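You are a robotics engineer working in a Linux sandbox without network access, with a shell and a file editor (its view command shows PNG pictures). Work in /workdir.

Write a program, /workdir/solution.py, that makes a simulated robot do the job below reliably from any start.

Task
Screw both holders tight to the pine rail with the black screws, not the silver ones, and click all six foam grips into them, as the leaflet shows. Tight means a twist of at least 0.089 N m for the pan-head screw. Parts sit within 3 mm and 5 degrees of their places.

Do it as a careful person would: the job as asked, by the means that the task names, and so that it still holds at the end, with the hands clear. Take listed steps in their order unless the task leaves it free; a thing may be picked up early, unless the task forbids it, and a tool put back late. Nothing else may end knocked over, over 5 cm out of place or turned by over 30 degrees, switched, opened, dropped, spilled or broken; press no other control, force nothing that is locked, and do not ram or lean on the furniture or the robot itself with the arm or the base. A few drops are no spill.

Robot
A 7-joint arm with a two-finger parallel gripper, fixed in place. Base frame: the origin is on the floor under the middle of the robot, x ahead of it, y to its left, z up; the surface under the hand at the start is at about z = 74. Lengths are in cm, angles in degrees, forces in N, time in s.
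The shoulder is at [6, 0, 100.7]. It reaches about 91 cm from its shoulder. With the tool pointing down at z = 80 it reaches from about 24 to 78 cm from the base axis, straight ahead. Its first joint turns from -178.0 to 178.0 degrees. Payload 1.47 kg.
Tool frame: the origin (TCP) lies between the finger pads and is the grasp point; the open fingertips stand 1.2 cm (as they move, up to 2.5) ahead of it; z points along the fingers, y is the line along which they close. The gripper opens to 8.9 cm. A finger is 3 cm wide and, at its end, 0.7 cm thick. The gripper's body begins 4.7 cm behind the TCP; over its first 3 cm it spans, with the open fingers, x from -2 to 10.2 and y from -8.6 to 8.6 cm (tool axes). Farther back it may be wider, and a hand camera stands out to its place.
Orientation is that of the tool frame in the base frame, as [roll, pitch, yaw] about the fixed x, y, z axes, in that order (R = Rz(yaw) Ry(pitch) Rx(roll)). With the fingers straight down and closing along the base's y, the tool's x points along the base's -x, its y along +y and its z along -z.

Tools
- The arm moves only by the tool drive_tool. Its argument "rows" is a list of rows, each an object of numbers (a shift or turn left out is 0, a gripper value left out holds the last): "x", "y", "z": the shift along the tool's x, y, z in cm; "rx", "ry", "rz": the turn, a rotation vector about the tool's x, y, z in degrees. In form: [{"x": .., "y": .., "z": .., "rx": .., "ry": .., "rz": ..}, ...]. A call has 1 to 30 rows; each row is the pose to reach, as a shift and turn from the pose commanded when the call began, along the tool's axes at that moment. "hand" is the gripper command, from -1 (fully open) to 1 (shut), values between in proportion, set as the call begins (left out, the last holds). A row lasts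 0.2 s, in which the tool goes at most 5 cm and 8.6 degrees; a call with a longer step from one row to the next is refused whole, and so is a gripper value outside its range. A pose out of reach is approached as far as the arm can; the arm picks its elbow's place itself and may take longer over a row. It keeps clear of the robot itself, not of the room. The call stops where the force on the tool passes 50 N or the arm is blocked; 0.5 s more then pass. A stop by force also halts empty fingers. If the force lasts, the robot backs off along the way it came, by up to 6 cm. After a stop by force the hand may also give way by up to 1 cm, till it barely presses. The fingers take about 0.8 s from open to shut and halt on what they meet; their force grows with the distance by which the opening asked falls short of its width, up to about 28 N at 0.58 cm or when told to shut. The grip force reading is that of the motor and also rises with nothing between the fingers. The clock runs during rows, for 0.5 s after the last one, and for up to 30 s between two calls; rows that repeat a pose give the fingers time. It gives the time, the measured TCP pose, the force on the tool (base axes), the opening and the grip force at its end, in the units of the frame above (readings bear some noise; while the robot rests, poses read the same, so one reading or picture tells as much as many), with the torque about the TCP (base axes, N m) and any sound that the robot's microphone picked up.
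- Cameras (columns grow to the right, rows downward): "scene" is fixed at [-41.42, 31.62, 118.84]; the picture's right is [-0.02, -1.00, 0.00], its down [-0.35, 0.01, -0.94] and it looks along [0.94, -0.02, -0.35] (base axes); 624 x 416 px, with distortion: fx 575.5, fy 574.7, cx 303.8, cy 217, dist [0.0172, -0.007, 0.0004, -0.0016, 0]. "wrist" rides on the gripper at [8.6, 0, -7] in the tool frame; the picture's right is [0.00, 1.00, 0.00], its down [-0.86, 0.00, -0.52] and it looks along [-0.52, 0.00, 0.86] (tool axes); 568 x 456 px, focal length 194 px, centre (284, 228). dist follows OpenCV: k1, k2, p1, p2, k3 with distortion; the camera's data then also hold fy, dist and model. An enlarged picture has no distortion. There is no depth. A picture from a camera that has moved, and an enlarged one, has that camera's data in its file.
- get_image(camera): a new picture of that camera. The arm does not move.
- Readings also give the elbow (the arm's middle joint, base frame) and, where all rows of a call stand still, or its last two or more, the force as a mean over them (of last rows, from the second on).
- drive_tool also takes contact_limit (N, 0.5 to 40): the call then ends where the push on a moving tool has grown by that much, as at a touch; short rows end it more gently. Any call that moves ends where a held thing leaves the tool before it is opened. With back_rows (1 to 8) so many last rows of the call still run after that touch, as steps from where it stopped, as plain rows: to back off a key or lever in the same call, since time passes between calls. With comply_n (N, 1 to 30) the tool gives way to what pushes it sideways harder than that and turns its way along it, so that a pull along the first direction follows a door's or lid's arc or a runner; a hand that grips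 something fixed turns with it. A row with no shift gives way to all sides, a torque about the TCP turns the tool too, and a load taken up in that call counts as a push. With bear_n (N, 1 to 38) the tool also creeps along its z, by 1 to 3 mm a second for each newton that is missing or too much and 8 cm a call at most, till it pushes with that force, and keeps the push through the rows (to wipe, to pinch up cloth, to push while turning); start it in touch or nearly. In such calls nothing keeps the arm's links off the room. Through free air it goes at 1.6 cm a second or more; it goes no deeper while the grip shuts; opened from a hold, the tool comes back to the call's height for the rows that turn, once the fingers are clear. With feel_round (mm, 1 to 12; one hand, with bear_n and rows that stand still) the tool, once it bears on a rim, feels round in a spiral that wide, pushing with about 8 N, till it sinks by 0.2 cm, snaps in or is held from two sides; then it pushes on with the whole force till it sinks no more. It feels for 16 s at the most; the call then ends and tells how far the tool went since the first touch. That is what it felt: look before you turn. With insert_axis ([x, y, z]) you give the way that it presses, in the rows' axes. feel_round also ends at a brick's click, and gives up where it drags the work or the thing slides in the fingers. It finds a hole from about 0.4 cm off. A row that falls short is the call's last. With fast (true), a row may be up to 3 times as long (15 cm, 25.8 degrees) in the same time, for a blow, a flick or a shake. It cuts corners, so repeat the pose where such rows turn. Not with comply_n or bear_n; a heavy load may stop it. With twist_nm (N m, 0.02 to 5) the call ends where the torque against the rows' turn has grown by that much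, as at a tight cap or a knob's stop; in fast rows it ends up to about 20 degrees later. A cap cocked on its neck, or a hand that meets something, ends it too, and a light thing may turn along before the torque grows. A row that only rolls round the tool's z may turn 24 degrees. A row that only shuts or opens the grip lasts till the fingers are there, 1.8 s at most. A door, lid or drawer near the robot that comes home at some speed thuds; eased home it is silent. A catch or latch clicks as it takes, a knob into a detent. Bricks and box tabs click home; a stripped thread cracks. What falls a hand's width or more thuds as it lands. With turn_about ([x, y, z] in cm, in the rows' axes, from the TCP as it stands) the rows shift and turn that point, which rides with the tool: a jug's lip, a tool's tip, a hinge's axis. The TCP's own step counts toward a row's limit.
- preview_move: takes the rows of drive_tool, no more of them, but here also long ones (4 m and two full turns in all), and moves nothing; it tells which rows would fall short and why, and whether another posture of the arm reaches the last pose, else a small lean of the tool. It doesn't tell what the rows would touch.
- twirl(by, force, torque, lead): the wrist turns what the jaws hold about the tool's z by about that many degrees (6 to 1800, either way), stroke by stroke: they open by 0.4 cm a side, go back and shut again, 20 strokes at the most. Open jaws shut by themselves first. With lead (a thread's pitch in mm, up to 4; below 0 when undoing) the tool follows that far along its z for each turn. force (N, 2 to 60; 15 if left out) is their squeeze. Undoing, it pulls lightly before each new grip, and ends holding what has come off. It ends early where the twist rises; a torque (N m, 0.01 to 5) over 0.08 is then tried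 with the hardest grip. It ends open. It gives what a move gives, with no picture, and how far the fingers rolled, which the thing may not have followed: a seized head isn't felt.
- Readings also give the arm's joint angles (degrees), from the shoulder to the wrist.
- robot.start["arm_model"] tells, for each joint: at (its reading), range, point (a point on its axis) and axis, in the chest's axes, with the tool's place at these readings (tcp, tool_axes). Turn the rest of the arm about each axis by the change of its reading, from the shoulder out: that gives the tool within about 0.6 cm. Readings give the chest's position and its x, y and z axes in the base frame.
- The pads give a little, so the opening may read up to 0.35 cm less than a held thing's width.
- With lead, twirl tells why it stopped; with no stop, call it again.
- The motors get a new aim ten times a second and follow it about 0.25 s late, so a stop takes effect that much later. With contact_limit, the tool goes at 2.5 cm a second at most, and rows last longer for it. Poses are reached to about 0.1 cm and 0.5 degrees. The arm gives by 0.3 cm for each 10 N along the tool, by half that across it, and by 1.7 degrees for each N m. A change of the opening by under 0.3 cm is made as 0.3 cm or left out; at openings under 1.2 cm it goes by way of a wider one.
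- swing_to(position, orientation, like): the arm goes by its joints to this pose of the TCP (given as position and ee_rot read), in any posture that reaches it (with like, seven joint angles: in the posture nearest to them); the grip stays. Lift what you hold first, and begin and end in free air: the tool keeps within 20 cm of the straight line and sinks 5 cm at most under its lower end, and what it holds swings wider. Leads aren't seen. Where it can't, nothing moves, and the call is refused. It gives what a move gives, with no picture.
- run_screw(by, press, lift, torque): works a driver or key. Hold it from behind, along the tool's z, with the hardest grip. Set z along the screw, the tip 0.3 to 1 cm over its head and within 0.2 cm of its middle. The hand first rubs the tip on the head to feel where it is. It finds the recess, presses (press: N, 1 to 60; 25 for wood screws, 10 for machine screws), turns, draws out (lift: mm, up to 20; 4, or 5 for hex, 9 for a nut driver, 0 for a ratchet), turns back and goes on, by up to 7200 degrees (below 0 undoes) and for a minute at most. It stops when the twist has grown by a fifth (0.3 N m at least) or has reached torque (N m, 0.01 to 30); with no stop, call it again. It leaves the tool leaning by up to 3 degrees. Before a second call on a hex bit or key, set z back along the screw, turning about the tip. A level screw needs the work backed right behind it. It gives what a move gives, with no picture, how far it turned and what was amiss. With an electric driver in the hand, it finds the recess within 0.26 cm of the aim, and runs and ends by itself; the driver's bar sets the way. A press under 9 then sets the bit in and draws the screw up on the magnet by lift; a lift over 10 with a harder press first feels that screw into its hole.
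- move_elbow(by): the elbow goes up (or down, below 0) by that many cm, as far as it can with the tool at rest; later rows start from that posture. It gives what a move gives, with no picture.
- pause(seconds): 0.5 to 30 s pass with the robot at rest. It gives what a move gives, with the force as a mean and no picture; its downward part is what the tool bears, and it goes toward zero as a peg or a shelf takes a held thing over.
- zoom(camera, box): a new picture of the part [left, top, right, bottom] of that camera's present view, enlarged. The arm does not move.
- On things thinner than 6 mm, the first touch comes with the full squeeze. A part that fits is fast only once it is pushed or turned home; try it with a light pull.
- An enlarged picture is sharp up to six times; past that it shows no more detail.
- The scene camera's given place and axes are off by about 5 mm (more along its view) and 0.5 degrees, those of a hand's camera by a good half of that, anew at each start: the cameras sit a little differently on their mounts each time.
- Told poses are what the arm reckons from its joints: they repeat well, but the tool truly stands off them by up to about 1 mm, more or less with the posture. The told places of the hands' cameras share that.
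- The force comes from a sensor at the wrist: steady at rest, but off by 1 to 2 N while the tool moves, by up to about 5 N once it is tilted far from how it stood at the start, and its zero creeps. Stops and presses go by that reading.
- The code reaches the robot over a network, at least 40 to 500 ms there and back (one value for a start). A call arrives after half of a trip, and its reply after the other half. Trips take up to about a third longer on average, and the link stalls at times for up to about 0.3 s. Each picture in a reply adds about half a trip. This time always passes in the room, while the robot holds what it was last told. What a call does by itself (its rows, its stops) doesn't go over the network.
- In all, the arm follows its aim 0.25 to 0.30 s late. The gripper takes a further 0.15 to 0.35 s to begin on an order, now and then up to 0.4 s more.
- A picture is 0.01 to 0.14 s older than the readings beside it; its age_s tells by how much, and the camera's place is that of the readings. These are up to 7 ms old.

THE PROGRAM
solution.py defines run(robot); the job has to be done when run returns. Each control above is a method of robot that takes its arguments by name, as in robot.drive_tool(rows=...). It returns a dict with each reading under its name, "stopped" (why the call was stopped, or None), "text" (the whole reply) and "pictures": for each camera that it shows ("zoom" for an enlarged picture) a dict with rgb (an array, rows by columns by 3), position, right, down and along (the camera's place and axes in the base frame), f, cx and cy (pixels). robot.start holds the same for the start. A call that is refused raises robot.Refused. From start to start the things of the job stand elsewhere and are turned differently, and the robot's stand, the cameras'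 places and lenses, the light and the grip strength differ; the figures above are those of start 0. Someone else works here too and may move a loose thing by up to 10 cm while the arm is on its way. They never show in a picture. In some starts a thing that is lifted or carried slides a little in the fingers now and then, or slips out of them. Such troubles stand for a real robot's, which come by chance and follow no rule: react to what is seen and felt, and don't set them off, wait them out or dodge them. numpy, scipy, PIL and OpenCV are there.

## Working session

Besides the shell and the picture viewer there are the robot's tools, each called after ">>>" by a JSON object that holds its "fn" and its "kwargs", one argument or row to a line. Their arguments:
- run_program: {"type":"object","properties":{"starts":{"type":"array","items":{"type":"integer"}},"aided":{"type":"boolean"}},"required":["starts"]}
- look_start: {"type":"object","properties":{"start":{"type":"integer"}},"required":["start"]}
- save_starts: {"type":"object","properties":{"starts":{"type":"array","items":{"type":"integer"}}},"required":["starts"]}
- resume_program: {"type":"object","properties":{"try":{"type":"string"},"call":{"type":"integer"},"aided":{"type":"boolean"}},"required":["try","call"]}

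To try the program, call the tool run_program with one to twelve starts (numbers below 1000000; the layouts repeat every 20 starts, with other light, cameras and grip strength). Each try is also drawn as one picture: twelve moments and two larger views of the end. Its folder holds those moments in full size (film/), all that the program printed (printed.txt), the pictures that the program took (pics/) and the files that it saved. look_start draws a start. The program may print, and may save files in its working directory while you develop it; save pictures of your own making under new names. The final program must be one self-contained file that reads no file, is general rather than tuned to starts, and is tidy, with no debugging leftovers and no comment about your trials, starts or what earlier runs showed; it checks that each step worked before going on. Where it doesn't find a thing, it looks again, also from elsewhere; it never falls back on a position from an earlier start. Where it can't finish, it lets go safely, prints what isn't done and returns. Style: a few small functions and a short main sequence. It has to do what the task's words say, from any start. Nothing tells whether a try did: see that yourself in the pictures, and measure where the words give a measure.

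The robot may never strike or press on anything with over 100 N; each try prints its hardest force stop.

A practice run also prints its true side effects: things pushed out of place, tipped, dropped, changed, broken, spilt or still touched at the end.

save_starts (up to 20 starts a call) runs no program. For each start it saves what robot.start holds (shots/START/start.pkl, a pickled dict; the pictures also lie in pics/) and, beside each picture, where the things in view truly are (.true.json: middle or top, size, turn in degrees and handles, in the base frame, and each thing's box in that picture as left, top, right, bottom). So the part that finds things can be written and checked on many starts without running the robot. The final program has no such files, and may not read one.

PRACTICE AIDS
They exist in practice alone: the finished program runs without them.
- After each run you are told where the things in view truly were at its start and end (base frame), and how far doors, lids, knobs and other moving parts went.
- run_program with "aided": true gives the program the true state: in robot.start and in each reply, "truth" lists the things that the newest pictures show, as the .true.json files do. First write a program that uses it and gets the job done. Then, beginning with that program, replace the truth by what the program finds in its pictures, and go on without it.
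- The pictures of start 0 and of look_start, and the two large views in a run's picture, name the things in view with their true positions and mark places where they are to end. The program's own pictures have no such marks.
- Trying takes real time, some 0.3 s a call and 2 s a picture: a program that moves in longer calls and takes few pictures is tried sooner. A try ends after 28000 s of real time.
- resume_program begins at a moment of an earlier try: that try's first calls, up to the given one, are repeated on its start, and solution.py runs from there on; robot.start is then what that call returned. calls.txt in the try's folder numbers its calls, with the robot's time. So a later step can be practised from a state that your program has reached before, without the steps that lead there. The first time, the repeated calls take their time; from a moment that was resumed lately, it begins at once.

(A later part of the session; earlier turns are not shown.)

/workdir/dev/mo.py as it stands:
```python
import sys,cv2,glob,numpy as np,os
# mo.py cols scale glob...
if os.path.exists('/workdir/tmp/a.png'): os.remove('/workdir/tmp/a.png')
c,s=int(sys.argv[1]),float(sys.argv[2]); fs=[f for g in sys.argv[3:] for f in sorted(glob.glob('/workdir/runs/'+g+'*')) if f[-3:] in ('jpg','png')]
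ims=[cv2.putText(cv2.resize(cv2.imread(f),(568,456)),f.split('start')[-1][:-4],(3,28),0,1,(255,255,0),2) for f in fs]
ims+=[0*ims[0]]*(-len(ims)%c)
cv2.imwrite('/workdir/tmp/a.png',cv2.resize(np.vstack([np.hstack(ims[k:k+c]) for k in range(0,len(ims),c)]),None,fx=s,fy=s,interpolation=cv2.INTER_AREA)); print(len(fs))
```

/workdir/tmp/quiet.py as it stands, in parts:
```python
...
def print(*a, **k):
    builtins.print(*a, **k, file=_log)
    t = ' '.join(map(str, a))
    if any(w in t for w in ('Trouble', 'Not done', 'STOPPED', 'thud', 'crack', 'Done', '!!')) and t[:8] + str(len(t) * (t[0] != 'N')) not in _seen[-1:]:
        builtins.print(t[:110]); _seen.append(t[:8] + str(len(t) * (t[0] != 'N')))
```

>>> {"fn": "resume_program", "kwargs": {
  "try": "075_start102",
  "call": 462,
  "aided": true
}}

```text
start 102: the program ran to its end; ended at 909 s after 1 calls; force stops 0; side effects: hr tools power is still touched; picture: runs/079_start102/film.png
truly, at the start (base frame, cm): three-slot holder middle [19.1, 37.3, 77.0], turned -141.0 degrees; three-slot holder middle [54.2, -6.0, 77.0], turned 148.0 degrees; foam grip middle [36.4, 57.6, 75.3], turned 141.0 degrees; foam grip middle [14.8, 73.1, 75.3], turned -152.0 degrees; foam grip middle [21.0, 55.1, 75.3], turned -117.0 degrees; foam grip middle [28.9, 58.7, 75.3], turned 142.0 degrees; foam grip middle [5.3, 52.5, 75.3], turned 41.0 degrees; foam grip middle [12.4, 61.5, 75.3], turned 0.0 degrees; pan-head screw middle [78.2, -5.1, 74.3], turned -161.0 degrees; pan-head screw middle [52.8, 10.9, 74.3], turned -112.0 degrees; pan-head screw middle [69.8, 9.5, 74.3], turned -173.0 degrees; pan-head screw middle [72.0, 5.4, 74.4], turned 115.0 degrees; rack top rail middle [49.0, 31.6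, 75.9], turned -45.0 degrees; boxed screw middle [12.7, 44.9, 74.7], turned -147.0 degrees; boxed screw middle [10.8, 43.0, 74.7], turned 85.0 degrees; screw carton middle [10.1, 45.0, 74.8], turned -41.0 degrees
truly, at the end (base frame, cm): three-slot holder middle [40.7, 39.8, 80.5], turned 135.0 degrees; three-slot holder middle [57.0, 23.6, 80.5], turned 135.0 degrees; foam grip middle [36.4, 57.6, 75.3], turned 141.0 degrees; foam grip middle [14.8, 73.1, 75.3], turned -152.0 degrees; pan-head screw middle [63.2, 17.0, 78.4], turned -37.0 degrees; pan-head screw middle [47.4, 33.2, 77.4], turned -89.0 degrees; electric cross screwdriver middle [63.5, 16.7, 95.3], turned 66.0 degrees; way bar (green end pushed in: it drives in; red: o middle [64.0, 16.6, 90.2], slid to 0.5 (shut -0.5, open 0.5); electric cross screwdriver shaft middle [63.7, 16.9, 84.9], turned to -6765.7 degrees (shut 0.0, open 360.0); tool block middle [80.6, 11.6, 77.5], turned -25.0 degrees; screw block middle [62.1, -2.7, 75.1], turned -45.0 degrees; rack top rail middle [48.9, 31.6, 75.9], turned -45.0 degrees; leaflet middle [68.4, 51.2, 87.3], turned -50.0 degrees
truly, parts that move: way bar (green end pushed in: it drives in; red: o slides from -5 (shut) to 5 (open) mm: 5 at the start, 5 to 5 on the way, 5 at the end; electric cross screwdriver shaft turns from 0 (shut) to 360 (open) degrees: 0 at the start, -6765.7 to 0 on the way, -6765.7 at the end
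[63.19, 16.06, 97.9] [-179.0, 48.6, -114.2] [0.6, -0.6, -2.5] [-0.03, 0.1, 0.09] 4.22 []
pan-head screw [63.2, 17.0, 78.4] 34
pan-head screw [34.2, 46.3, 77.4] 0
pan-head screw [47.4, 33.2, 77.4] 0
pan-head screw [50.5, 30.1, 77.4] 0
electric cross screwdriver [63.5, 16.7, 95.3] 1
electric cross screwdriver shaft [63.7, 16.9, 84.9] None
```

```bash
cd /workdir && cat > solution.py <<'E'
def show(robot, s):
    print(s['position'], s['ee_rot'], s['force'], s['wrist_torque'], s['gripper_width'], [l for l in s['text'].splitlines() if 'heard' in l])
    r = robot.zoom(camera='wrist', box=[237, 240, 331, 316])
    for t in r.get('truth', []):
        if 'pan-head' in t['name'][:30] and t['centre'][0] > 60: print(t['name'], t.get('centre'), t.get('tilt'), t.get('yaw'))
def run(robot):
    show(robot, robot.start)
    show(robot, robot.drive_tool(rows=[{}] * 5, hand=1 - 2 * 1.9 / 8.87))
E
```

```text
(no output)
```

>>> {"fn": "resume_program", "kwargs": {
  "try": "075_start102",
  "call": 361,
  "aided": true
}}

```text
start 102: the program ran to its end; ended at 688 s after 3 calls; force stops 0; side effects: none; picture: runs/080_start102/film.png
truly, at the start (base frame, cm): three-slot holder middle [19.1, 37.3, 77.0], turned -141.0 degrees; three-slot holder middle [54.2, -6.0, 77.0], turned 148.0 degrees; foam grip middle [36.4, 57.6, 75.3], turned 141.0 degrees; foam grip middle [14.8, 73.1, 75.3], turned -152.0 degrees; foam grip middle [21.0, 55.1, 75.3], turned -117.0 degrees; foam grip middle [28.9, 58.7, 75.3], turned 142.0 degrees; foam grip middle [5.3, 52.5, 75.3], turned 41.0 degrees; foam grip middle [12.4, 61.5, 75.3], turned 0.0 degrees; pan-head screw middle [78.2, -5.1, 74.3], turned -161.0 degrees; pan-head screw middle [52.8, 10.9, 74.3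], turned -112.0 degrees; pan-head screw middle [69.8, 9.5, 74.3], turned -173.0 degrees; pan-head screw middle [72.0, 5.4, 74.4], turned 115.0 degrees; rack top rail middle [49.0, 31.6, 75.9], turned -45.0 degrees; boxed screw middle [12.7, 44.9, 74.7], turned -147.0 degrees; boxed screw middle [10.8, 43.0, 74.7], turned 85.0 degrees; screw carton middle [10.1, 45.0, 74.8], turned -41.0 degrees
truly, at the end (base frame, cm): three-slot holder middle [40.7, 39.8, 80.5], turned 135.0 degrees; three-slot holder middle [57.0, 23.6, 80.5], turned 135.0 degrees; foam grip middle [36.4, 57.6, 75.3], turned 141.0 degrees; foam grip middle [14.8, 73.1, 75.3], turned -152.0 degrees; foam grip middle [5.3, 52.5, 75.3], turned 41.0 degrees; foam grip middle [12.4, 61.5, 75.3], turned 0.0 degrees; pan-head screw middle [63.7, 17.0, 78.5], turned -30.0 degrees; electric cross screwdriver shaft middle [80.6, 11.6, 79.5], turned to 0.0 degrees (shut 0.0, open 360.0); tool block middle [80.6, 11.7, 77.5], turned -25.0 degrees; way bar (green end pushed in: it drives in; red: o middle [80.4, 11.2, 84.8], slid to 0.5 (shut -0.5, open 0.5); electric cross screwdriver middle [80.6, 11.6, 89.9], turned -25.0 degrees; screw block middle [62.1, -2.7, 75.1], turned -45.0 degrees; rack top rail middle [48.9, 31.7, 75.9], turned -45.0 degrees; leaflet middle [68.4, 51.2, 87.3], turned -50.0 degrees
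truly, parts that move: way bar (green end pushed in: it drives in; red: o slides from -5 (shut) to 5 (open) mm: 5 at the start, 5 to 5 on the way, 5 at the end; electric cross screwdriver shaft turns from 0 (shut) to 360 (open) degrees: 0 at the start, 0 to 0 on the way, 0 at the end
[64.94, 15.54, 80.82] [178.9, 19.6, -45.2] [0.4, -0.6, 0.6] [0.06, 0.02, -0.01] 0.89 []
pan-head screw [63.5, 17.0, 78.8] 4 -38.0
[64.85, 15.54, 80.82] [178.9, 19.6, -45.2] [0.3, -0.4, 0.4] [0.05, 0.03, -0.01] 1.92 []
pan-head screw [63.7, 17.0, 78.5] 0 -30.0
```

```bash
cd /workdir && cat > solution.py <<'E'
def show(robot, s):
    print(s['position'], s['ee_rot'], s['force'], s['gripper_width'], [l for l in s['text'].splitlines() if 'heard' in l])
    r = robot.zoom(camera='wrist', box=[237, 205, 331, 281])
    for t in r.get('truth', []):
        if 'pan-head' in t['name'][:30] and t['centre'][0] > 60: print(t['name'], t.get('centre'), t.get('tilt'), t.get('yaw'))
def run(robot):
    show(robot, robot.start)
    show(robot, robot.drive_tool(rows=[{}] * 5, hand=1 - 2 * 1.9 / 8.87))
    for k in range(2): show(robot, robot.pause(seconds=1))
    for k in range(3): show(robot, robot.drive_tool(rows=[dict(x=-0.3, z=-0.85)]))
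E
```

```text
(no output)
```

>>> {"fn": "resume_program", "kwargs": {
  "try": "075_start102",
  "call": 361,
  "aided": true
}}

```text
start 102: the program ran to its end; ended at 698 s after 13 calls; force stops 0; side effects: none; picture: runs/081_start102/film.png
truly, at the start (base frame, cm): three-slot holder middle [19.1, 37.3, 77.0], turned -141.0 degrees; three-slot holder middle [54.2, -6.0, 77.0], turned 148.0 degrees; foam grip middle [36.4, 57.6, 75.3], turned 141.0 degrees; foam grip middle [14.8, 73.1, 75.3], turned -152.0 degrees; foam grip middle [21.0, 55.1, 75.3], turned -117.0 degrees; foam grip middle [28.9, 58.7, 75.3], turned 142.0 degrees; foam grip middle [5.3, 52.5, 75.3], turned 41.0 degrees; foam grip middle [12.4, 61.5, 75.3], turned 0.0 degrees; pan-head screw middle [78.2, -5.1, 74.3], turned -161.0 degrees; pan-head screw middle [52.8, 10.9, 74.3], turned -112.0 degrees; pan-head screw middle [69.8, 9.5, 74.3], turned -173.0 degrees; pan-head screw middle [72.0, 5.4, 74.4], turned 115.0 degrees; rack top rail middle [49.0, 31.6, 75.9], turned -45.0 degrees; boxed screw middle [12.7, 44.9, 74.7], turned -147.0 degrees; boxed screw middle [10.8, 43.0, 74.7], turned 85.0 degrees; screw carton middle [10.1, 45.0, 74.8], turned -41.0 degrees
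truly, at the end (base frame, cm): three-slot holder middle [40.7, 39.8, 80.5], turned 135.0 degrees; three-slot holder middle [57.0, 23.6, 80.5], turned 135.0 degrees; foam grip middle [36.4, 57.6, 75.3], turned 141.0 degrees; foam grip middle [14.8, 73.1, 75.3], turned -152.0 degrees; foam grip middle [5.3, 52.5, 75.3], turned 41.0 degrees; foam grip middle [12.4, 61.5, 75.3], turned 0.0 degrees; pan-head screw middle [63.2, 17.0, 78.4], turned -44.0 degrees; pan-head screw middle [50.5, 30.1, 78.5], turned 138.0 degrees; way bar (green end pushed in: it drives in; red: o middle [80.4, 11.2, 84.8], slid to 0.5 (shut -0.5, open 0.5); electric cross screwdriver shaft middle [80.6, 11.6, 79.5], turned to 0.0 degrees (shut 0.0, open 360.0); tool block middle [80.6, 11.7, 77.5], turned -25.0 degrees; electric cross screwdriver middle [80.6, 11.6, 89.9], turned -25.0 degrees; screw block middle [62.1, -2.7, 75.1], turned -45.0 degrees; rack top rail middle [48.9, 31.7, 75.9], turned -45.0 degrees; leaflet middle [68.4, 51.2, 87.3], turned -50.0 degrees
truly, parts that move: electric cross screwdriver shaft turns from 0 (shut) to 360 (open) degrees: 0 at the start, 0 to 0 on the way, 0 at the end; way bar (green end pushed in: it drives in; red: o slides from -5 (shut) to 5 (open) mm: 5 at the start, 5 to 5 on the way, 5 at the end
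[64.94, 15.54, 80.82] [178.9, 19.6, -45.2] [0.4, -0.6, 0.6] 0.89 []
pan-head screw [63.5, 17.0, 78.8] 4 -38.0
[64.85, 15.54, 80.82] [178.9, 19.6, -45.2] [0.1, -0.3, 0.6] 1.92 []
pan-head screw [63.2, 17.0, 78.4] 40 -44.0
[64.85, 15.54, 80.82] [178.9, 19.6, -45.2] [0.2, -0.4, 0.4] 1.92 []
pan-head screw [63.2, 17.0, 78.4] 40 -44.0
[64.85, 15.54, 80.82] [178.9, 19.6, -45.2] [0.4, -0.3, 0.6] 1.92 []
pan-head screw [63.2, 17.0, 78.4] 40 -44.0
[64.8, 15.5, 81.76] [178.8, 19.6, -45.2] [0.5, -0.7, 0.3] 1.92 []
pan-head screw [63.2, 17.0, 78.4] 40 -44.0
[64.87, 15.49, 82.67] [178.9, 19.5, -45.2] [0.2, -0.5, 0.3] 1.92 []
pan-head screw [63.2, 17.0, 78.4] 40 -44.0
[64.79, 15.51, 83.53] [178.8, 19.6, -45.2] [-0.1, -0.6, 0.6] 1.92 []
pan-head screw [63.2, 17.0, 78.4] 40 -44.0
```

```bash
cd /workdir && python dev/mo.py 4 0.55 081_start102/pics/*zoom
```

```text
7
```

View /workdir/tmp/a.png

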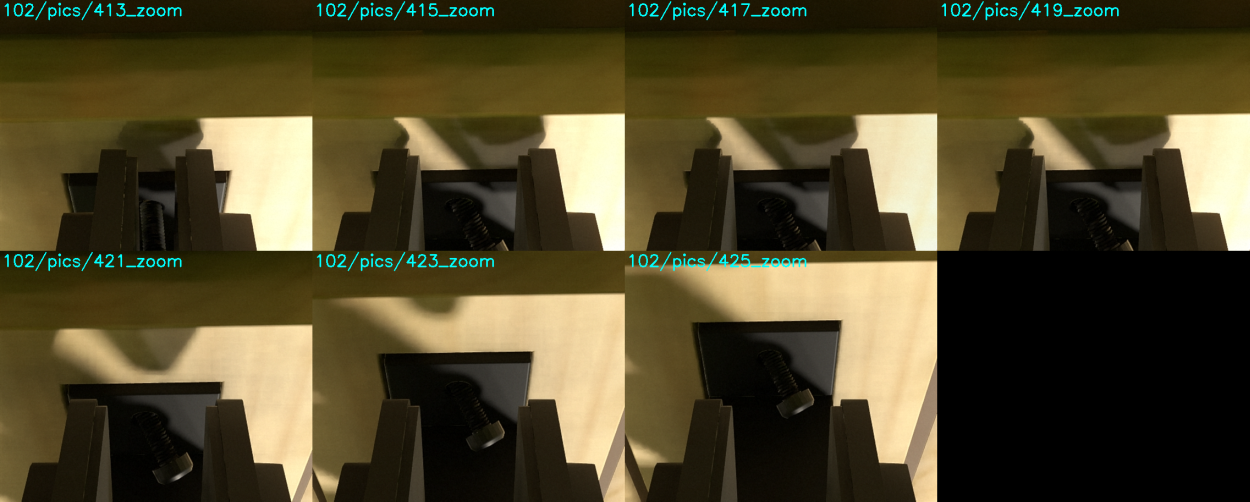

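```bash
cd /workdir && python - <<'E'
import glob,re,numpy as np
res={}; heads=[]
for f in sorted(glob.glob('runs/0[5-7]*/log.txt')):
    cur=[]
    for l in open(f):
        if l.startswith('  home'): cur.append(float(l.split()[-1]))
        m=re.match(r'  head(\d+) \[(.*)\] (\S+)',l)
        if m: heads.append((float(m[3]), round(np.linalg.norm([float(x) for x in m[2].split()]),2), f[5:-8], m[1]))
        if l.startswith('STAGE'):
            res.setdefault(l.split()[1],[]).append((cur,f[5:-8])); cur=[]
for k,v in res.items():
    if k in('start_screw','seat_holder'):
        a=np.array([c[-1] for c,f in v if c]); print(k,len(a),np.histogram(a,np.arange(-.3,.36,.05))[0], [(c,f) for c,f in v if len(c)>1][:40])
heads.sort(); print(len(heads),heads[:25]); print(np.histogram([h[0] for h in heads],np.arange(0,1,.05))[0]); print(np.histogram([h[1] for h in heads],np.arange(0,.5,.03))[0])
E
```

```text
seat_holder 80 [ 0  0  0  0  1 18 57  4  0  0  0  0  0] [([0.23, 0.24, 0.25, -0.05], '051_start10'), ([0.31, 0.01], '051_start12'), ([0.2, 0.29, 0.31, 0.26, 0.28, 0.21, 0.27, 0.24, 0.27, 0.29, 0.24, 0.27, 0.23, 0.27, 0.27, 0.25, 0.02], '051_start12'), ([0.31, 0.01], '051_start13'), ([0.88, 0.54, 0.5, 0.54, 0.6, 0.51, 0.49, 0.54, 0.55, 0.52, 0.23, 0.56, 0.52, 0.33, 0.52, 0.53, 0.31, 0.25, 0.26, 0.32, -0.01], '051_start14'), ([0.3, 0.2, -0.02], '053_start1'), ([0.28, 0.31, 0.28, 0.28, 0.01], '053_start1'), ([0.28, -0.01], '053_start13'), ([0.18, 0.19, 0.31, 0.18, 0.22, 0.2, 0.22, 0.23, 0.25, 0.19, 0.22, 0.29, 0.24, 0.25, 0.26, 0.24, -0.0], '053_start13'), ([0.26, 0.33, 0.29, 0.04], '053_start3'), ([0.27, 0.23, -0.02], '053_start6'), ([0.24, 0.01], '053_start7'), ([1.38, 0.92, 0.92, 0.94, 0.93, 0.93, 0.9, 0.96, 0.95, 0.89, 0.91, 0.93, 0.94, 0.91, 0.9, 0.9, 0.78, 0.74, 0.7, 0.79,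 0.63, 0.55, 0.56, 0.58, 0.47, 0.84, 0.74, 0.56, 0.66, 0.42, 0.49, 0.64, 0.25, 0.02], '054_start15'), ([0.22, -0.01], '054_start16'), ([0.21, -0.05], '054_start17'), ([0.28, 0.3, 0.34, 0.0], '054_start18'), ([0.23, 0.0], '054_start19'), ([0.31, 0.02], '054_start7'), ([0.27, 0.29, 0.26, 0.0], '055_start0'), ([0.26, 0.01], '055_start1'), ([0.28, 0.02], '055_start15'), ([0.29, 0.01], '055_start15'), ([0.29, 0.23, 0.28, 0.29, -0.0], '055_start2'), ([0.28, 0.02], '062_start24'), ([0.33, 0.13, 0.37, 0.03], '062_start29'), ([0.31, 0.3, 0.33, 0.28, 0.26, 0.31, -0.01], '062_start35'), ([0.31, 0.01], '062_start36'), ([0.24, 0.01], '072_start25'), ([0.29, 0.26, 0.31, 0.29, 0.25, 0.31, -0.0], '072_start25'), ([0.25, 0.25, 0.0], '072_start30'), ([0.23, 0.3, 0.01], '072_start31'), ([0.29, 0.02], '072_start34'), ([0.29, 0.08], '072_start37'), ([0.24, 0.28, 0.0], '072_start39'), ([0.19, -0.06], '072_start39'), ([0.13, -0.0], '072_start49')]
start_screw 155 [ 0  0  2  1  4 13 46 59 11  8  3  8  0] [([0.48, -0.09], '051_start10'), ([0.39, 0.41, 0.41, 0.41, 0.39, 0.41, -0.18], '051_start13'), ([0.39, 0.39, 0.39, 0.4, 0.38, 0.38, 0.4, 0.39, 0.4, 0.4, 0.39, 0.37, 0.38, 0.4, -0.16], '053_start13'), ([0.47, 0.46, -0.04], '053_start6'), ([0.33, 0.12], '053_start7'), ([0.5, 0.02], '054_start19'), ([0.52, 0.53, 0.53, 0.53, 0.49, -0.04], '055_start0'), ([0.49, 0.5, 0.49, 0.48, 0.5, 0.5, 0.48, 0.47, -0.07], '055_start0'), ([0.6, 0.6, 0.58, 0.07], '055_start1'), ([0.55, 0.03], '055_start1'), ([0.58, 0.03], '055_start1'), ([0.49, 0.01], '055_start15'), ([0.57, 0.58, 0.08], '062_start36'), ([0.67, 0.66, 0.15], '072_start25'), ([-0.07, -0.02], '072_start27')]
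148 [(0.0, np.float64(0.42), '062_start32', '0998'), (0.0, np.float64(0.42), '062_start36', '0393'), (0.0, np.float64(0.42), '062_start36', '0416'), (0.24, np.float64(0.07), '062_start36', '0370'), (0.25, np.float64(0.11), '053_start13', '0668'), (0.28, np.float64(0.14), '062_start36', '0345'), (0.29, np.float64(0.12), '062_start23', '0421'), (0.29, np.float64(0.13), '072_start33', '0551'), (0.3, np.float64(0.13), '053_start13', '0618'), (0.3, np.float64(0.16), '062_start26', '0468'), (0.31, np.float64(0.1), '055_start16', '0511'), (0.32, np.float64(0.12), '062_start23', '0373'), (0.32, np.float64(0.14), '053_start7', '0376'), (0.32, np.float64(0.16), '051_start13', '0684'), (0.32, np.float64(0.18), '062_start24', '0388'), (0.33, np.float64(0.15), '055_start1', '0464'), (0.34, np.float64(0.11), '054_start19', '0403'), (0.34, np.float64(0.14), '072_start33', '0502'), (0.34, np.float64(0.16), '054_start7', '0391'), (0.35, np.float64(0.12), '072_start30', '0427'), (0.35, np.float64(0.14), '055_start16', '0559'), (0.35, np.float64(0.16), '072_start34', '0478'), (0.35, np.float64(0.18), '062_start26', '0420'), (0.36, np.float64(0.11), '053_start6', '0404'), (0.36, np.float64(0.12), '053_start7', '0424')]
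[ 3  0  0  0  1  6 13 12 29 31 36 17  0  0  0  0  0  0  0]
[ 2  2  3 15 80 34  9  0  0  0  0  0  0  0  3  0]
```

```bash
cd /workdir && python - <<'E'
import glob,re,numpy as np
for f in sorted(glob.glob('runs/0[5-7]*/log.txt')):
    cur=[]; out=[]; t=[]
    for l in open(f):
        if l.startswith('  home'): cur.append(l.split()[-1]); xy=l[l.index('['):l.index(']')+1]
        if l.startswith('  touch'): t.append(l.split()[1])
        if l.startswith('STAGE'):
            if l.split()[1]=='start_screw' and cur: out.append('/'.join(cur[-2:]))
            cur=[]
    if out: print(f[5:-8],*out,'|',*t)
E
```

```text
051_start10 -0.02 0.01 0.48/-0.09 0.08 | 0.06 -0.05 0.2 0.14
051_start12 0.05 0.12 0.27 0.06 | 0.23 0.36 -0.05 0.03
051_start13 0.28 0.14 0.03 0.41/-0.18 | -0.04 -0.04 0.0
051_start14 0.01 0.05 0.13 0.03 | 0.25 0.05 -0.04 -0.04
053_start1 0.07 0.02 0.07 0.22 | -0.06 -0.05 0.07 -0.08
053_start13 0.04 -0.05 0.09 0.4/-0.16 | -0.24 -0.01 0.16 0.13 0.25 0.31
053_start3 0.11 0.05 0.28 0.07 | 0.1 -0.09 -0.01 -0.16
053_start5 0.28 0.07 0.08 0.06 | -0.06 0.03 0.02 -0.13
053_start6 -0.08 0.15 0.46/-0.04 -0.14 | 0.01 0.07 0.18 0.04 0.04 0.09
053_start7 0.1 0.06 0.07 0.33/0.12 | 0.03 0.18 -0.09 -0.04
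054_start15 0.02 0.06 0.25 |
054_start16 -0.01 0.01 0.04 |
054_start17 0.05 0.08 0.08 0.05 | -0.08 -0.1 0.06 -0.06
054_start18 0.01 0.16 0.02 0.03 | -0.03 0.1 -0.14 0.11 -0.08
054_start19 0.06 0.5/0.02 -0.02 0.06 | -0.04 -0.12 -0.16 -0.0
054_start7 0.04 0.05 0.27 0.01 | -0.05 -0.04 0.0 -0.11
055_start0 0.49/-0.04 0.07 0.47/-0.07 0.07 | 0.01 0.02 0.09 -0.06 -0.1
055_start1 0.58/0.07 0.55/0.03 -0.07 0.58/0.03 | 0.08 0.13 -0.07 -0.06
055_start11 0.06 0.02 0.07 0.02 | -0.23 -0.06 0.12 0.13
055_start15 0.02 0.06 0.0 0.49/0.01 | 0.12 0.14 -0.03 0.01 0.16
055_start16 0.08 0.05 0.08 0.03 | 0.18 0.2 0.15 0.17 0.0
055_start2 0.02 0.01 0.09 -0.01 | 0.02 0.26 0.2 -0.24
062_start23 0.05 0.03 0.1 0.09 | 0.13 0.08 0.13 -0.03
062_start24 0.08 0.08 -0.03 0.18 | 0.07 0.38 0.35 0.07 0.09
062_start26 0.05 0.13 0.01 0.06 | 0.2 0.03 0.15 -0.01
062_start28 0.27 0.01 0.1 -0.0 | 0.06 -0.04 0.11 0.05 -0.07
062_start29 0.01 |
062_start32 0.02 0.05 0.02 0.05 | -0.06 -0.38 0.03 0.3 0.14
062_start35 0.08 0.09 0.06 0.24 | -0.07 -0.15 -0.17 -0.09 -0.17
062_start36 0.07 0.05 0.07 0.58/0.08 | 0.12 0.04 0.02 -0.01 -0.06
072_start25 0.19 0.08 0.06 0.66/0.15 | -0.09 -0.01 0.04 -0.22
072_start27 0.18 -0.07/-0.02 0.05 -0.02 | -0.14 -0.17 -0.0 0.03
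072_start30 0.07 0.09 0.06 0.04 | 0.05 0.34 0.32 0.35 0.13 0.19 0.02 0.07 -0.04 0.16
072_start31 0.04 0.25 0.03 0.11 | 0.05 0.07 0.15 -0.06 0.29 0.3
072_start33 0.01 0.05 0.03 0.18 | -0.03 0.15 -0.02 -0.05
072_start34 -0.01 0.09 -0.05 0.23 | -0.05 -0.02 -0.01 -0.05
072_start37 0.01 0.08 0.11 0.05 | 0.02 0.26 0.12 0.25
072_start38 0.18 0.03 0.06 0.03 | 0.01 0.3 -0.02 0.07 0.01
072_start39 0.03 0.05 0.02 -0.04 | -0.04 0.03 0.05 -0.2
072_start49 0.01 0.02 0.0 0.04 | -0.08 -0.08 -0.02 -0.08
```

```bash
cd /workdir && cat runs/075_start103/printed.txt | uniq -c | head; wc -l runs/075_start103/calls.txt; tail -75 runs/075_start103/calls.txt | sed 's/drive_tool/d/' | tr '\n' ';'; echo; ls runs/075_start103/pics | grep png | sort -n | sed 's/_zoom.png//' | tail -60 | tr '\n' ' '
```

```text
      1 Trouble: stopped in row 2: the held thing left the tool; the commanded pose is now the measured one.
      1 Trouble: the holder is not in the fingers as it should be.
      1 Trouble: the fingers met something beside a holder.
      1 Trouble: the holder has shifted in the fingers.
      1 Trouble: a screw has been moved.
      1 Trouble: a screw is not where it was seen.
     22 Trouble: the hand finds no free way.
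      1 Not done: start screw 1 -9.3
      1 Not done: start screw 1 9.3
      1 Not done: drive screw 0 -9.3
651 runs/075_start103/calls.txt
577 804.0 s zoom;578 806.2 s d;579 806.3 s zoom;580 806.4 s zoom;581 813.5 s d;582 814.5 s d;583 814.6 s zoom;584 816.9 s d;585 818.0 s d;586 818.1 s zoom;587 820.8 s d;588 822.6 s d;589 823.6 s d;590 823.7 s zoom;591 824.8 s d;592 826.0 s d;593 828.3 s d;594 830.5 s d;595 831.8 s d;596 833.3 s d;597 834.9 s d;598 836.0 s d;599 837.7 s d;600 838.8 s d;601 840.4 s d;602 841.5 s d;603 843.2 s d;604 844.3 s d;605 846.0 s d;606 847.1 s d;607 848.7 s d;608 849.8 s d;609 851.5 s d;610 852.6 s d;611 854.3 s d;612 855.4 s d;613 857.0 s d;614 858.7 s d;615 859.8 s d;616 860.9 s d;617 862.7 s d;618 863.8 s d;619 864.9 s d;620 866.6 s d;621 867.7 s d;622 868.8 s d;623 870.4 s d;624 871.5 s d;625 872.6 s d;626 874.3 s d;627 875.4 s d;628 876.5 s d;629 878.2 s d;630 879.3 s d;631 880.5 s d;632 882.2 s d;633 883.3 s d;634 884.4 s d;635 886.1 s d;636 887.2 s d;637 888.3 s d;638 890.0 s d;639 891.1 s d;640 892.4 s d;641 894.0 s d;642 895.1 s d;643 896.3 s d;644 897.9 s d;645 899.0 s d;646 900.1 s d;647 901.8 s d;648 902.9 s d;649 905.9 s d;650 907.9 s d;651 909.1 s d;
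386 391 393 396 406 407 415 418 422 425 430 440 441 451 456 462 480 484 488 499 500 512 515 519 525 526 531 532 537 541 545 547 550 554 558 559 561 562 567 570 573 590 594 598 599 602 603 608 612 617 619 622 624 628 629 631 632 635 638 642 
```

View /workdir/runs/075_start103/film.png

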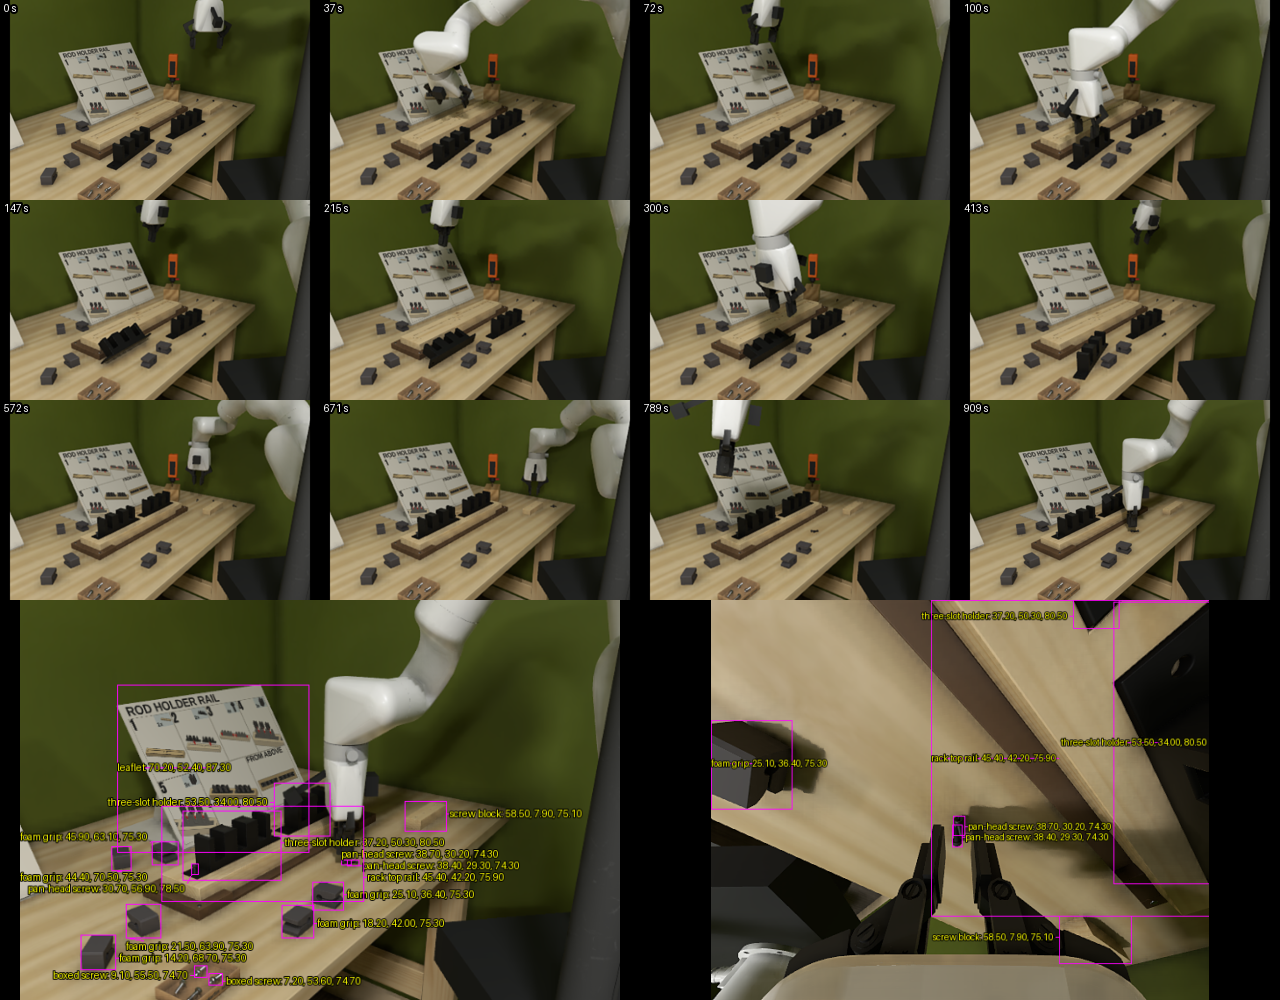

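```bash
cd /workdir && python dev/mo.py 5 0.45 $(for n in 451 456 462 480 484 488 499 500 512 515 519 567 570 573 590 594 635 638 642; do echo 075_start103/pics/${n}_; done)
```

```text
19
```

View /workdir/tmp/a.png

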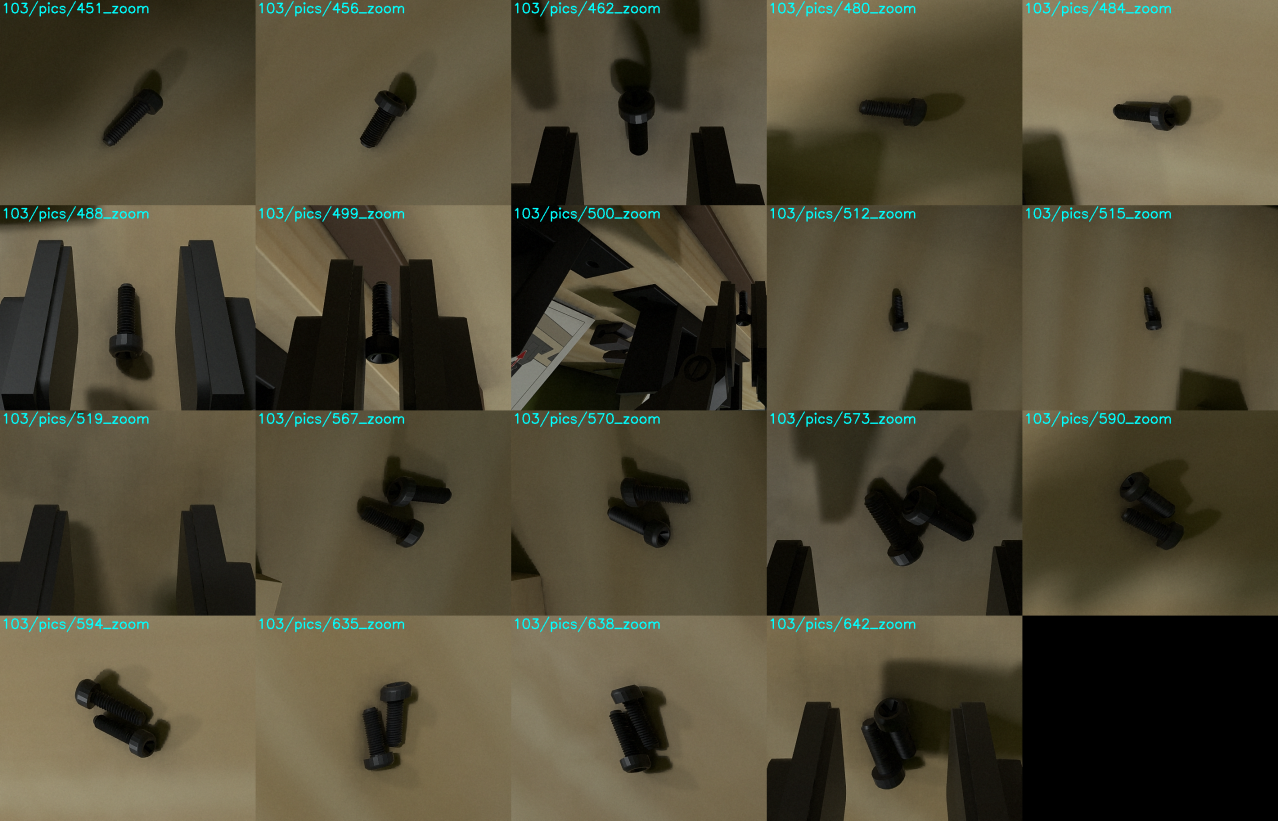

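```bash
cd /workdir && cat runs/075_start115/printed.txt | uniq -c | head -8; wc -l runs/075_start115/calls.txt; ls runs/075_start115/pics | grep png | sort -n | sed 's/_zoom.png//' | head -260 | tail -190 | tr '\n' ' '; cat dev/dry.py | head -50; cat dev/lib.py
```

```text
      1 Trouble: a screw is not where it was seen.
      1 Trouble: stopped in row 3: the held thing left the tool; the commanded pose is now the measured one.
      8 Trouble: the foam grip does not sink into its place.
      1 Trouble: stopped in row 9: the held thing left the tool; the commanded pose is now the measured one.
      2 Trouble: the foam grip does not sink into its place.
      1 Not done: drop foam 0 0.0
      1 Not done: click foam 0 0.0
      1 Not done: drop foam 0 5.2
1856 runs/075_start115/calls.txt
319 335 337 340 341 344 345 349 354 358 361 363 368 371 372 374 375 378 381 384 394 395 406 409 413 421 423 425 426 450 452 454 455 476 478 480 481 506 508 510 511 538 540 542 543 562 564 566 567 585 587 592 639 643 647 662 665 669 678 694 697 702 718 719 722 723 727 732 736 739 741 746 748 749 751 752 758 760 763 778 783 786 796 856 857 859 860 862 867 872 875 877 882 885 886 888 889 892 894 897 906 968 969 971 972 976 980 984 988 990 995 997 998 1000 1001 1004 1006 1009 1018 1080 1081 1083 1084 1089 1094 1098 1102 1105 1110 1112 1113 1116 1117 1120 1122 1125 1134 1196 1197 1199 1200 1204 1209 1213 1216 1218 1223 1226 1227 1230 1231 1234 1237 1241 1250 1312 1313 1315 1316 1320 1324 1328 1330 1333 1337 1339 1340 1342 1343 1346 1348 1352 1361 1423 1424 1426 1427 1431 1436 1440 1443 1445 1449 1451 1452 1456 1457 1459 1461 1464 # dry run of the planning, no vision: dry.py seed layouts...
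exec(open('/workdir/dev/lib.py').read())
def latest(s):
    runs=[r for r in sorted(glob.glob('/workdir/runs/0*_start*')) if int(r.split('start')[-1])%20==s and glob.glob(r+'/stage[6-9][0-9].pkl')]
    return sorted(glob.glob(runs[-1]+'/stage[6-9][0-9].pkl'))[0]
def follow(s, poses, hand=None, **o):
    for p in poses:
        q = s.chain.posture(p)
        if q is None or abs(q[6] - s.joints[6]) > 150: q = s.chain.solve(p, s.joints)
        if q is None:
            q = s.wide.solve(p, s.joints)
            if q is None: s.notes.add("SHORT " + str(s.joints.round()) + str(origin(p)) + sys._getframe(2).f_code.co_name); return None
            s.notes.add(f'q4={q[3]:.0f} ' + sys._getframe(2).f_code.co_name)
        s.pose, s.joints = p, q
    if hand is not None: s.width = (1 - hand) * 8.87 / 2
    s.squeeze = 20
def swing(s, g, q): s.pose, s.joints = g, s.chain.solve(g, q)
Arm.follow, Arm.swing, Arm.look = follow, swing, lambda s, *a: 1
Bench.fit = lambda s, *a: 1
def inspect(s, p): s.two_views(p); p.pose = p.guesses(s.floor(p))[0]; return True
Bench.inspect = inspect
def check_grip(b): b.arm.width = b.span
def slide_outline(*a): return np.zeros(3), 1
def press(arm, free, sound, force, depth): arm.move(raised(arm.pose, -1 if sound == 'click' else 0)); arm.heard = sound; arm.torque = arm.torque + Z
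def ease(b, h, *a): b.arm.move(raised(b.arm.pose, h - (b.arm.pose @ inverse(b.grasp))[2, 3]))
def lower(arm, goal, *a): arm.move(goal); return 0
def dry(s, seed):
    b = bench_of(latest(s), s); a = b.arm; a.notes = set(); a.wide = Chain(a.robot.start); a.wide.limits[0, 3] = 25
    a.pose = b.rail @ HOME; a.joints = a.chain.posture(a.pose)
    rng = np.random.default_rng(seed * 100 + s); moved = []
    if seed:
        for p in rng.choice(b.loose[1:], 4, replace=False):
            for _ in range(50):
                pose = shift(rng.uniform(3, 10) * heading(rng.uniform(0, 360)) + origin(p.pose)) @ turn(rng.uniform(-60, 60) * Z) @ shift(-origin(p.pose)) @ p.pose
                pts = apply(pose, cloud(p.shape)); loc = apply(inverse(b.rail), pts)
                if Space(a.chain, b.things(p) + [(JIG, b.rail)], 1).distances(pts).min() > 1 and (loc.min(0) > (-56, -25, -9)).all() and (loc.max(0) < (50, 16, 99)).all() and norm(origin(pose)[:2]) < 86: p.pose = pose; break
    holes, slots = (list(itertools.product((0, 1), places)) for places in (HOLE_AT, SLOT_AT))
    def tour(b):
        for x, y in [(x, -13) for x in (36, 17, -2, -22, -43)] + [(x, 12) for x in (-43, -22, -2, 17, 36)]: b.travel(*b.viewpoints(apply(b.rail, (x, y, 0)), 41))
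    steps = [(tour,), (clear_jig,), (seat_holder, 0), (seat_holder, 1)]
    steps += [(step, *hole) for step in (start_screw, drive_screw) for hole in holes] + [(put_driver_back,)]
    steps += [(step, *slot) for slot in slots for step in (drop_foam, click_foam)] + [(withdraw,)]
    t = time.process_time()
    for step, *d in steps:
        try: step(b, *d)
        except Trouble as e:
            import traceback; tb = e.__traceback__; part = None
            while tb: part = tb.tb_frame.f_locals.get('part', part); tb = tb.tb_next
            print(seed, s, 'FAIL', step.__name__, d, e, [f.name for f in traceback.extract_tb(e.__traceback__)][2:], isinstance(part, Thing) and (origin(inverse(b.rail) @ part.pose).round(), origin(part.pose).round())); break
    if a.notes: print(seed, s, round(time.process_time() - t), sorted(a.notes))
import sys, glob, pickle, time
for f in sorted(glob.glob('/workdir/src/*.py')): exec(compile(open(f).read(), f, 'exec'))
np.set_printoptions(precision=2, suppress=True, linewidth=170)
def load(f): return pickle.load(open(f,'rb'))
def oldview(f, mount=np.zeros(6)):
    d=load(f); T=np.eye(4); T[:3,:3]=d['R']; T[:3,3]=d['p']
    return View(d['pic'],np.array(mount),T,d['rep']['gripper_width'])
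def mont(ims, cols, out, scale=1):
    w=max(i.shape[1] for i in ims); h=max(i.shape[0] for i in ims)
    M=np.zeros((h*((len(ims)+cols-1)//cols),w*cols,3),np.uint8)
    for k,i in enumerate(ims):
        if i.ndim==2: i=np.dstack([i]*3)
        M[k//cols*h:k//cols*h+i.shape[0],k%cols*w:k%cols*w+i.shape[1]]=np.clip(i,0,255)
    if scale!=1: M=cv2.resize(M,None,fx=scale,fy=scale,interpolation=cv2.INTER_AREA)
    cv2.imwrite(out,M[...,::-1])
def draw(view, *items, gamma=.6):
    im=np.ascontiguousarray((255*(view.rgb/255.)**gamma).astype(np.uint8))
    for k,(shape,pose) in enumerate(items):
        _,px,n=outline(view,shape,pose,np.ones(im.shape[:2],np.uint8))
        for p in np.round(px).astype(int):
            if 0<=p[0]<im.shape[1] and 0<=p[1]<im.shape[0]: im[p[1],p[0]]=[(255,0,0),(0,255,0),(0,128,255)][k%3]
    return im
M1=np.array([-0.098, 0.058, 0.422, 0.371, -0.016, 0.299])
def view(f):
    d=load(f); v=View(d['picture'],np.zeros(6),d['tool'],d['width']); v.eye=d['eye']; v.axes=d['axes']; return v
def truths(s):
    T=list(load(f'/workdir/surv/{s}/truth.pkl').values())
    tr=[t for t in T if t['name']=='rack top rail'][0]
    R=level([*tr['centre'][:2],74],tr['yaw'])
    if axis(R,Y)@origin(R)<0: R=R@turn(180*Z)
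    return R,T
def rect(v,pose,hx,hy,s,g=1,gamma=.6):
    G=grid(pose,hx,hy,1/s); im=np.ascontiguousarray((255*(sample(v.rgb,v.pixels(G))/255.)**gamma).astype(np.uint8)[::-1]); o=im.copy(); h,w=im.shape[:2]
    for x in np.arange(-(hx//g)*g,hx,g): c=int(round(w//2+x*s)); o[:,c]=(0,255,255) if x else (255,0,0); cv2.putText(o,'%g'%x,(c+2,10),0,.35,(255,255,0))
    for y in np.arange(-(hy//g)*g,hy,g): c=min(h-1,int(round(h//2-y*s))); o[c]=(0,255,255) if y else (255,0,0); cv2.putText(o,'%g'%y,(2,c-2),0,.35,(255,255,0))
    return cv2.addWeighted(im,.6,o,.4,0)
SCORES=[]
import types
def DEBUG(*a): pass
def bench_of(file, start, viewfile=None):
    s = load(file); s = s[3] if isinstance(s, tuple) else s
    st = dict(load(f'/workdir/shots/{start % 20}/start.pkl')); st.update(s['st'])
    b = Bench(Arm(types.SimpleNamespace(start=st))); b.arm.mount = s['mount']; vars(b).update(s['d'])
    for k in ('loose', 'fitted'):
        for n, v in s[k]:
            p = globals()[n](v['pose']); vars(p).update(v); getattr(b, k).append(p)
    b.held = None if s['held'] is None else b.loose[s['held']]
    if viewfile:
        v = view(viewfile); b.arm.pose, b.arm.width = v.tool, v.width; b.arm.joints = b.arm.chain.posture(v.tool)
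    return b
```

```bash
cd /workdir && python dev/mo.py 5 0.45 $(for n in 423 426 452 455 478 481 508 511 540 543 564 567 702 718 719; do echo 075_start115/pics/${n}_; done); sed -n '/./p' runs/075_start115/calls.txt | awk 'NR>=375 && NR<=560 {d=$2-p; p=$2; printf "%s%s:%.1f ", ($4=="zoom"?"Z":""), $1, d}'
```

```text
15
375:549.9 Z376:0.1 377:1.1 Z378:0.0 379:2.6 Z380:0.1 Z381:0.1 382:1.5 383:1.0 384:1.5 385:2.8 386:2.8 387:2.8 388:2.8 389:2.8 390:2.9 391:2.8 392:2.8 393:2.8 394:1.4 395:1.4 396:1.5 397:1.4 398:1.4 399:1.4 400:1.4 401:1.4 402:1.3 403:2.4 Z404:0.1 405:1.1 Z406:0.0 407:2.6 Z408:0.1 Z409:0.1 410:1.5 411:1.1 412:2.3 413:2.8 414:2.8 415:2.9 416:2.8 417:2.8 418:2.8 419:1.4 420:1.6 421:1.4 422:1.4 423:1.4 424:1.4 425:1.3 426:6.7 427:4.6 Z428:0.1 429:1.0 Z430:0.1 431:2.4 Z432:0.1 Z433:0.2 434:1.4 435:1.1 436:2.2 437:1.4 438:1.0 439:1.9 440:3.6 441:2.8 442:2.8 443:2.8 444:2.9 445:2.8 446:2.8 447:1.4 448:1.4 449:1.4 450:2.2 451:1.5 452:1.4 453:1.2 454:6.7 455:6.6 456:1.0 Z457:0.1 458:1.0 Z459:0.1 460:2.6 Z461:0.1 Z462:0.1 463:1.5 464:1.0 465:2.5 466:2.9 467:2.8 468:2.8 469:2.8 470:2.8 471:2.8 472:2.8 473:2.9 474:2.8 475:1.4 476:1.4 477:1.4 478:1.4 479:1.4 480:1.4 481:1.4 482:1.5 483:1.4 484:1.2 485:6.7 486:4.8 Z487:0.1 488:1.1 Z489:0.1 490:2.3 Z491:0.1 Z492:0.1 493:1.6 494:1.0 495:3.2 496:2.8 497:2.8 498:2.9 499:2.8 500:2.8 501:1.4 502:1.4 503:1.5 504:1.4 505:1.4 506:1.4 507:1.2 508:3.1 509:1.0 Z510:0.0 511:1.1 Z512:0.1 513:2.4 Z514:0.1 Z515:0.2 516:1.4 517:1.1 518:2.4 519:2.9 520:2.8 521:2.8 522:2.8 523:2.8 524:2.8 525:1.4 526:1.4 527:1.5 528:1.4 529:1.4 530:1.4 531:1.2 532:2.1 Z533:0.0 534:1.1 Z535:0.1 536:7.1 537:4.0 538:1.0 Z539:0.0 540:2.1 541:1.5 542:1.3 543:0.8 544:1.0 545:1.6 546:1.3 547:1.2 548:1.3 549:0.8 550:1.2 551:1.3 552:0.8 553:1.2 554:1.6 555:1.0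 556:1.5 557:1.2 558:0.8 559:1.4 560:1.4 
```

View /workdir/tmp/a.png

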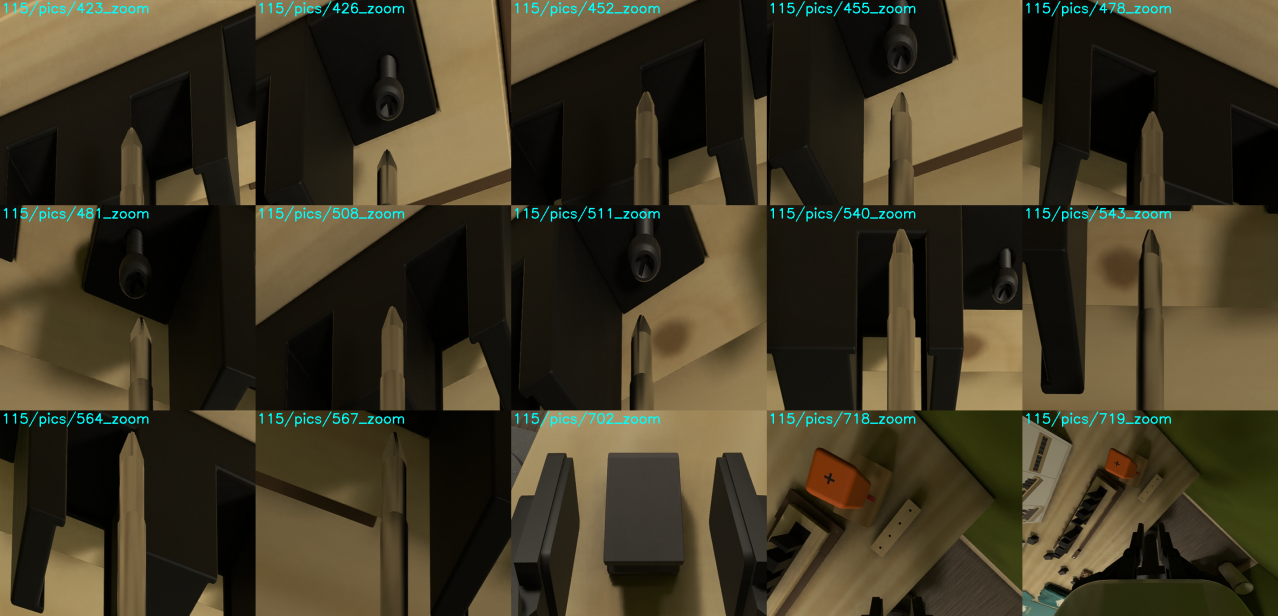

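```bash
cd /workdir && for d in $(ls -d runs/0* | awk -F_ '!s[$1]++'); do echo -n "$d "; grep -h -A1 "product(SQUARE, (" $d/solution.py 2>/dev/null | tr -d '\n' | sed 's/  */ /g' | cut -c1-170; echo; done | uniq -f1 | head -20; ls *.md *.txt dev tmp 2>/dev/null | head -60 | tr '\n' ' '; grep -h "fit.* screwd H" runs/072*/log.txt | awk '{print $6,$7,$8,$9,$10,$11,$12,$13,$14,$15}' | grep -E "[ -][2-9]\.[ \]]" | head -20
```

```text
runs/002_start16 
runs/020_start1  for quarter, lean in itertools.product(SQUARE, (-46, -52)): pose = self.pose @ quarter @ hand_at(17.5 * Z, 0, lean, (0, 0, 0.7))

runs/021_start1  for quarter, lean in itertools.product(SQUARE, (-46, -52)): pose = self.pose @ quarter @ hand_at(17.5 * Z, 0, lean, (0, 0, 0.7))

runs/022_start1  for quarter, lean in itertools.product(SQUARE, (-46, -52)): pose = self.pose @ quarter @ hand_at(17.5 * Z, 0, lean, (0, 0, 0.7))

runs/023_start1  for quarter, lean in itertools.product(SQUARE, (-46, -52)): pose = self.pose @ quarter @ hand_at(17.5 * Z, 0, lean, (0, 0, 0.7))

runs/024_start1  for quarter, lean in itertools.product(SQUARE, (-46, -52)): pose = self.pose @ quarter @ hand_at(17.5 * Z, 0, lean, (0, 0, 0.7))

runs/025_start1  for quarter, lean in itertools.product(SQUARE, (-46, -52)): pose = self.pose @ quarter @ hand_at(17.5 * Z, 0, lean, (0, 0, 0.7))

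runs/026_start1  for quarter, lean in itertools.product(SQUARE, (-46, -52)): pose = self.pose @ quarter @ hand_at(17.5 * Z, 0, lean, (0, 0, 0.7))

runs/027_start1  for quarter, lean in itertools.product(SQUARE, (-46, -52)): pose = self.pose @ quarter @ hand_at(17.5 * Z, 0, lean, (0, 0, 0.7))

runs/028_start1  for quarter, lean in itertools.product(SQUARE, (-46, -52)): pose = self.pose @ quarter @ hand_at(17.5 * Z, 0, lean, (0, 0, 0.7))

runs/029_start1  for quarter, lean in itertools.product(SQUARE, (-46, -52)): pose = self.pose @ quarter @ hand_at(17.5 * Z, 0, lean, (0, 0, 0.7))
dev: base.py dbg.py dry.py ed.py final.sh final_v1.py lib.py mk.sh mo.py mont.py ov.py show.py stat.sh tr.sh vis.py vision.py  tmp: a.png b.png cal.py cal2.py cal3.py common.py d0.txt d1.txt dh.py e.py e1.py e2.py e3.py e4.py e5.py g.py ins.py k.py k2.py l lay.py log.txt m_scene_0.png m_scene_10.png m_wrist_0.png m_wrist_10.png mk.py o.txt o1.py o2.py o3.py o4.py quiet.py src_031 t.py trace.txt ts.py x.py 
```

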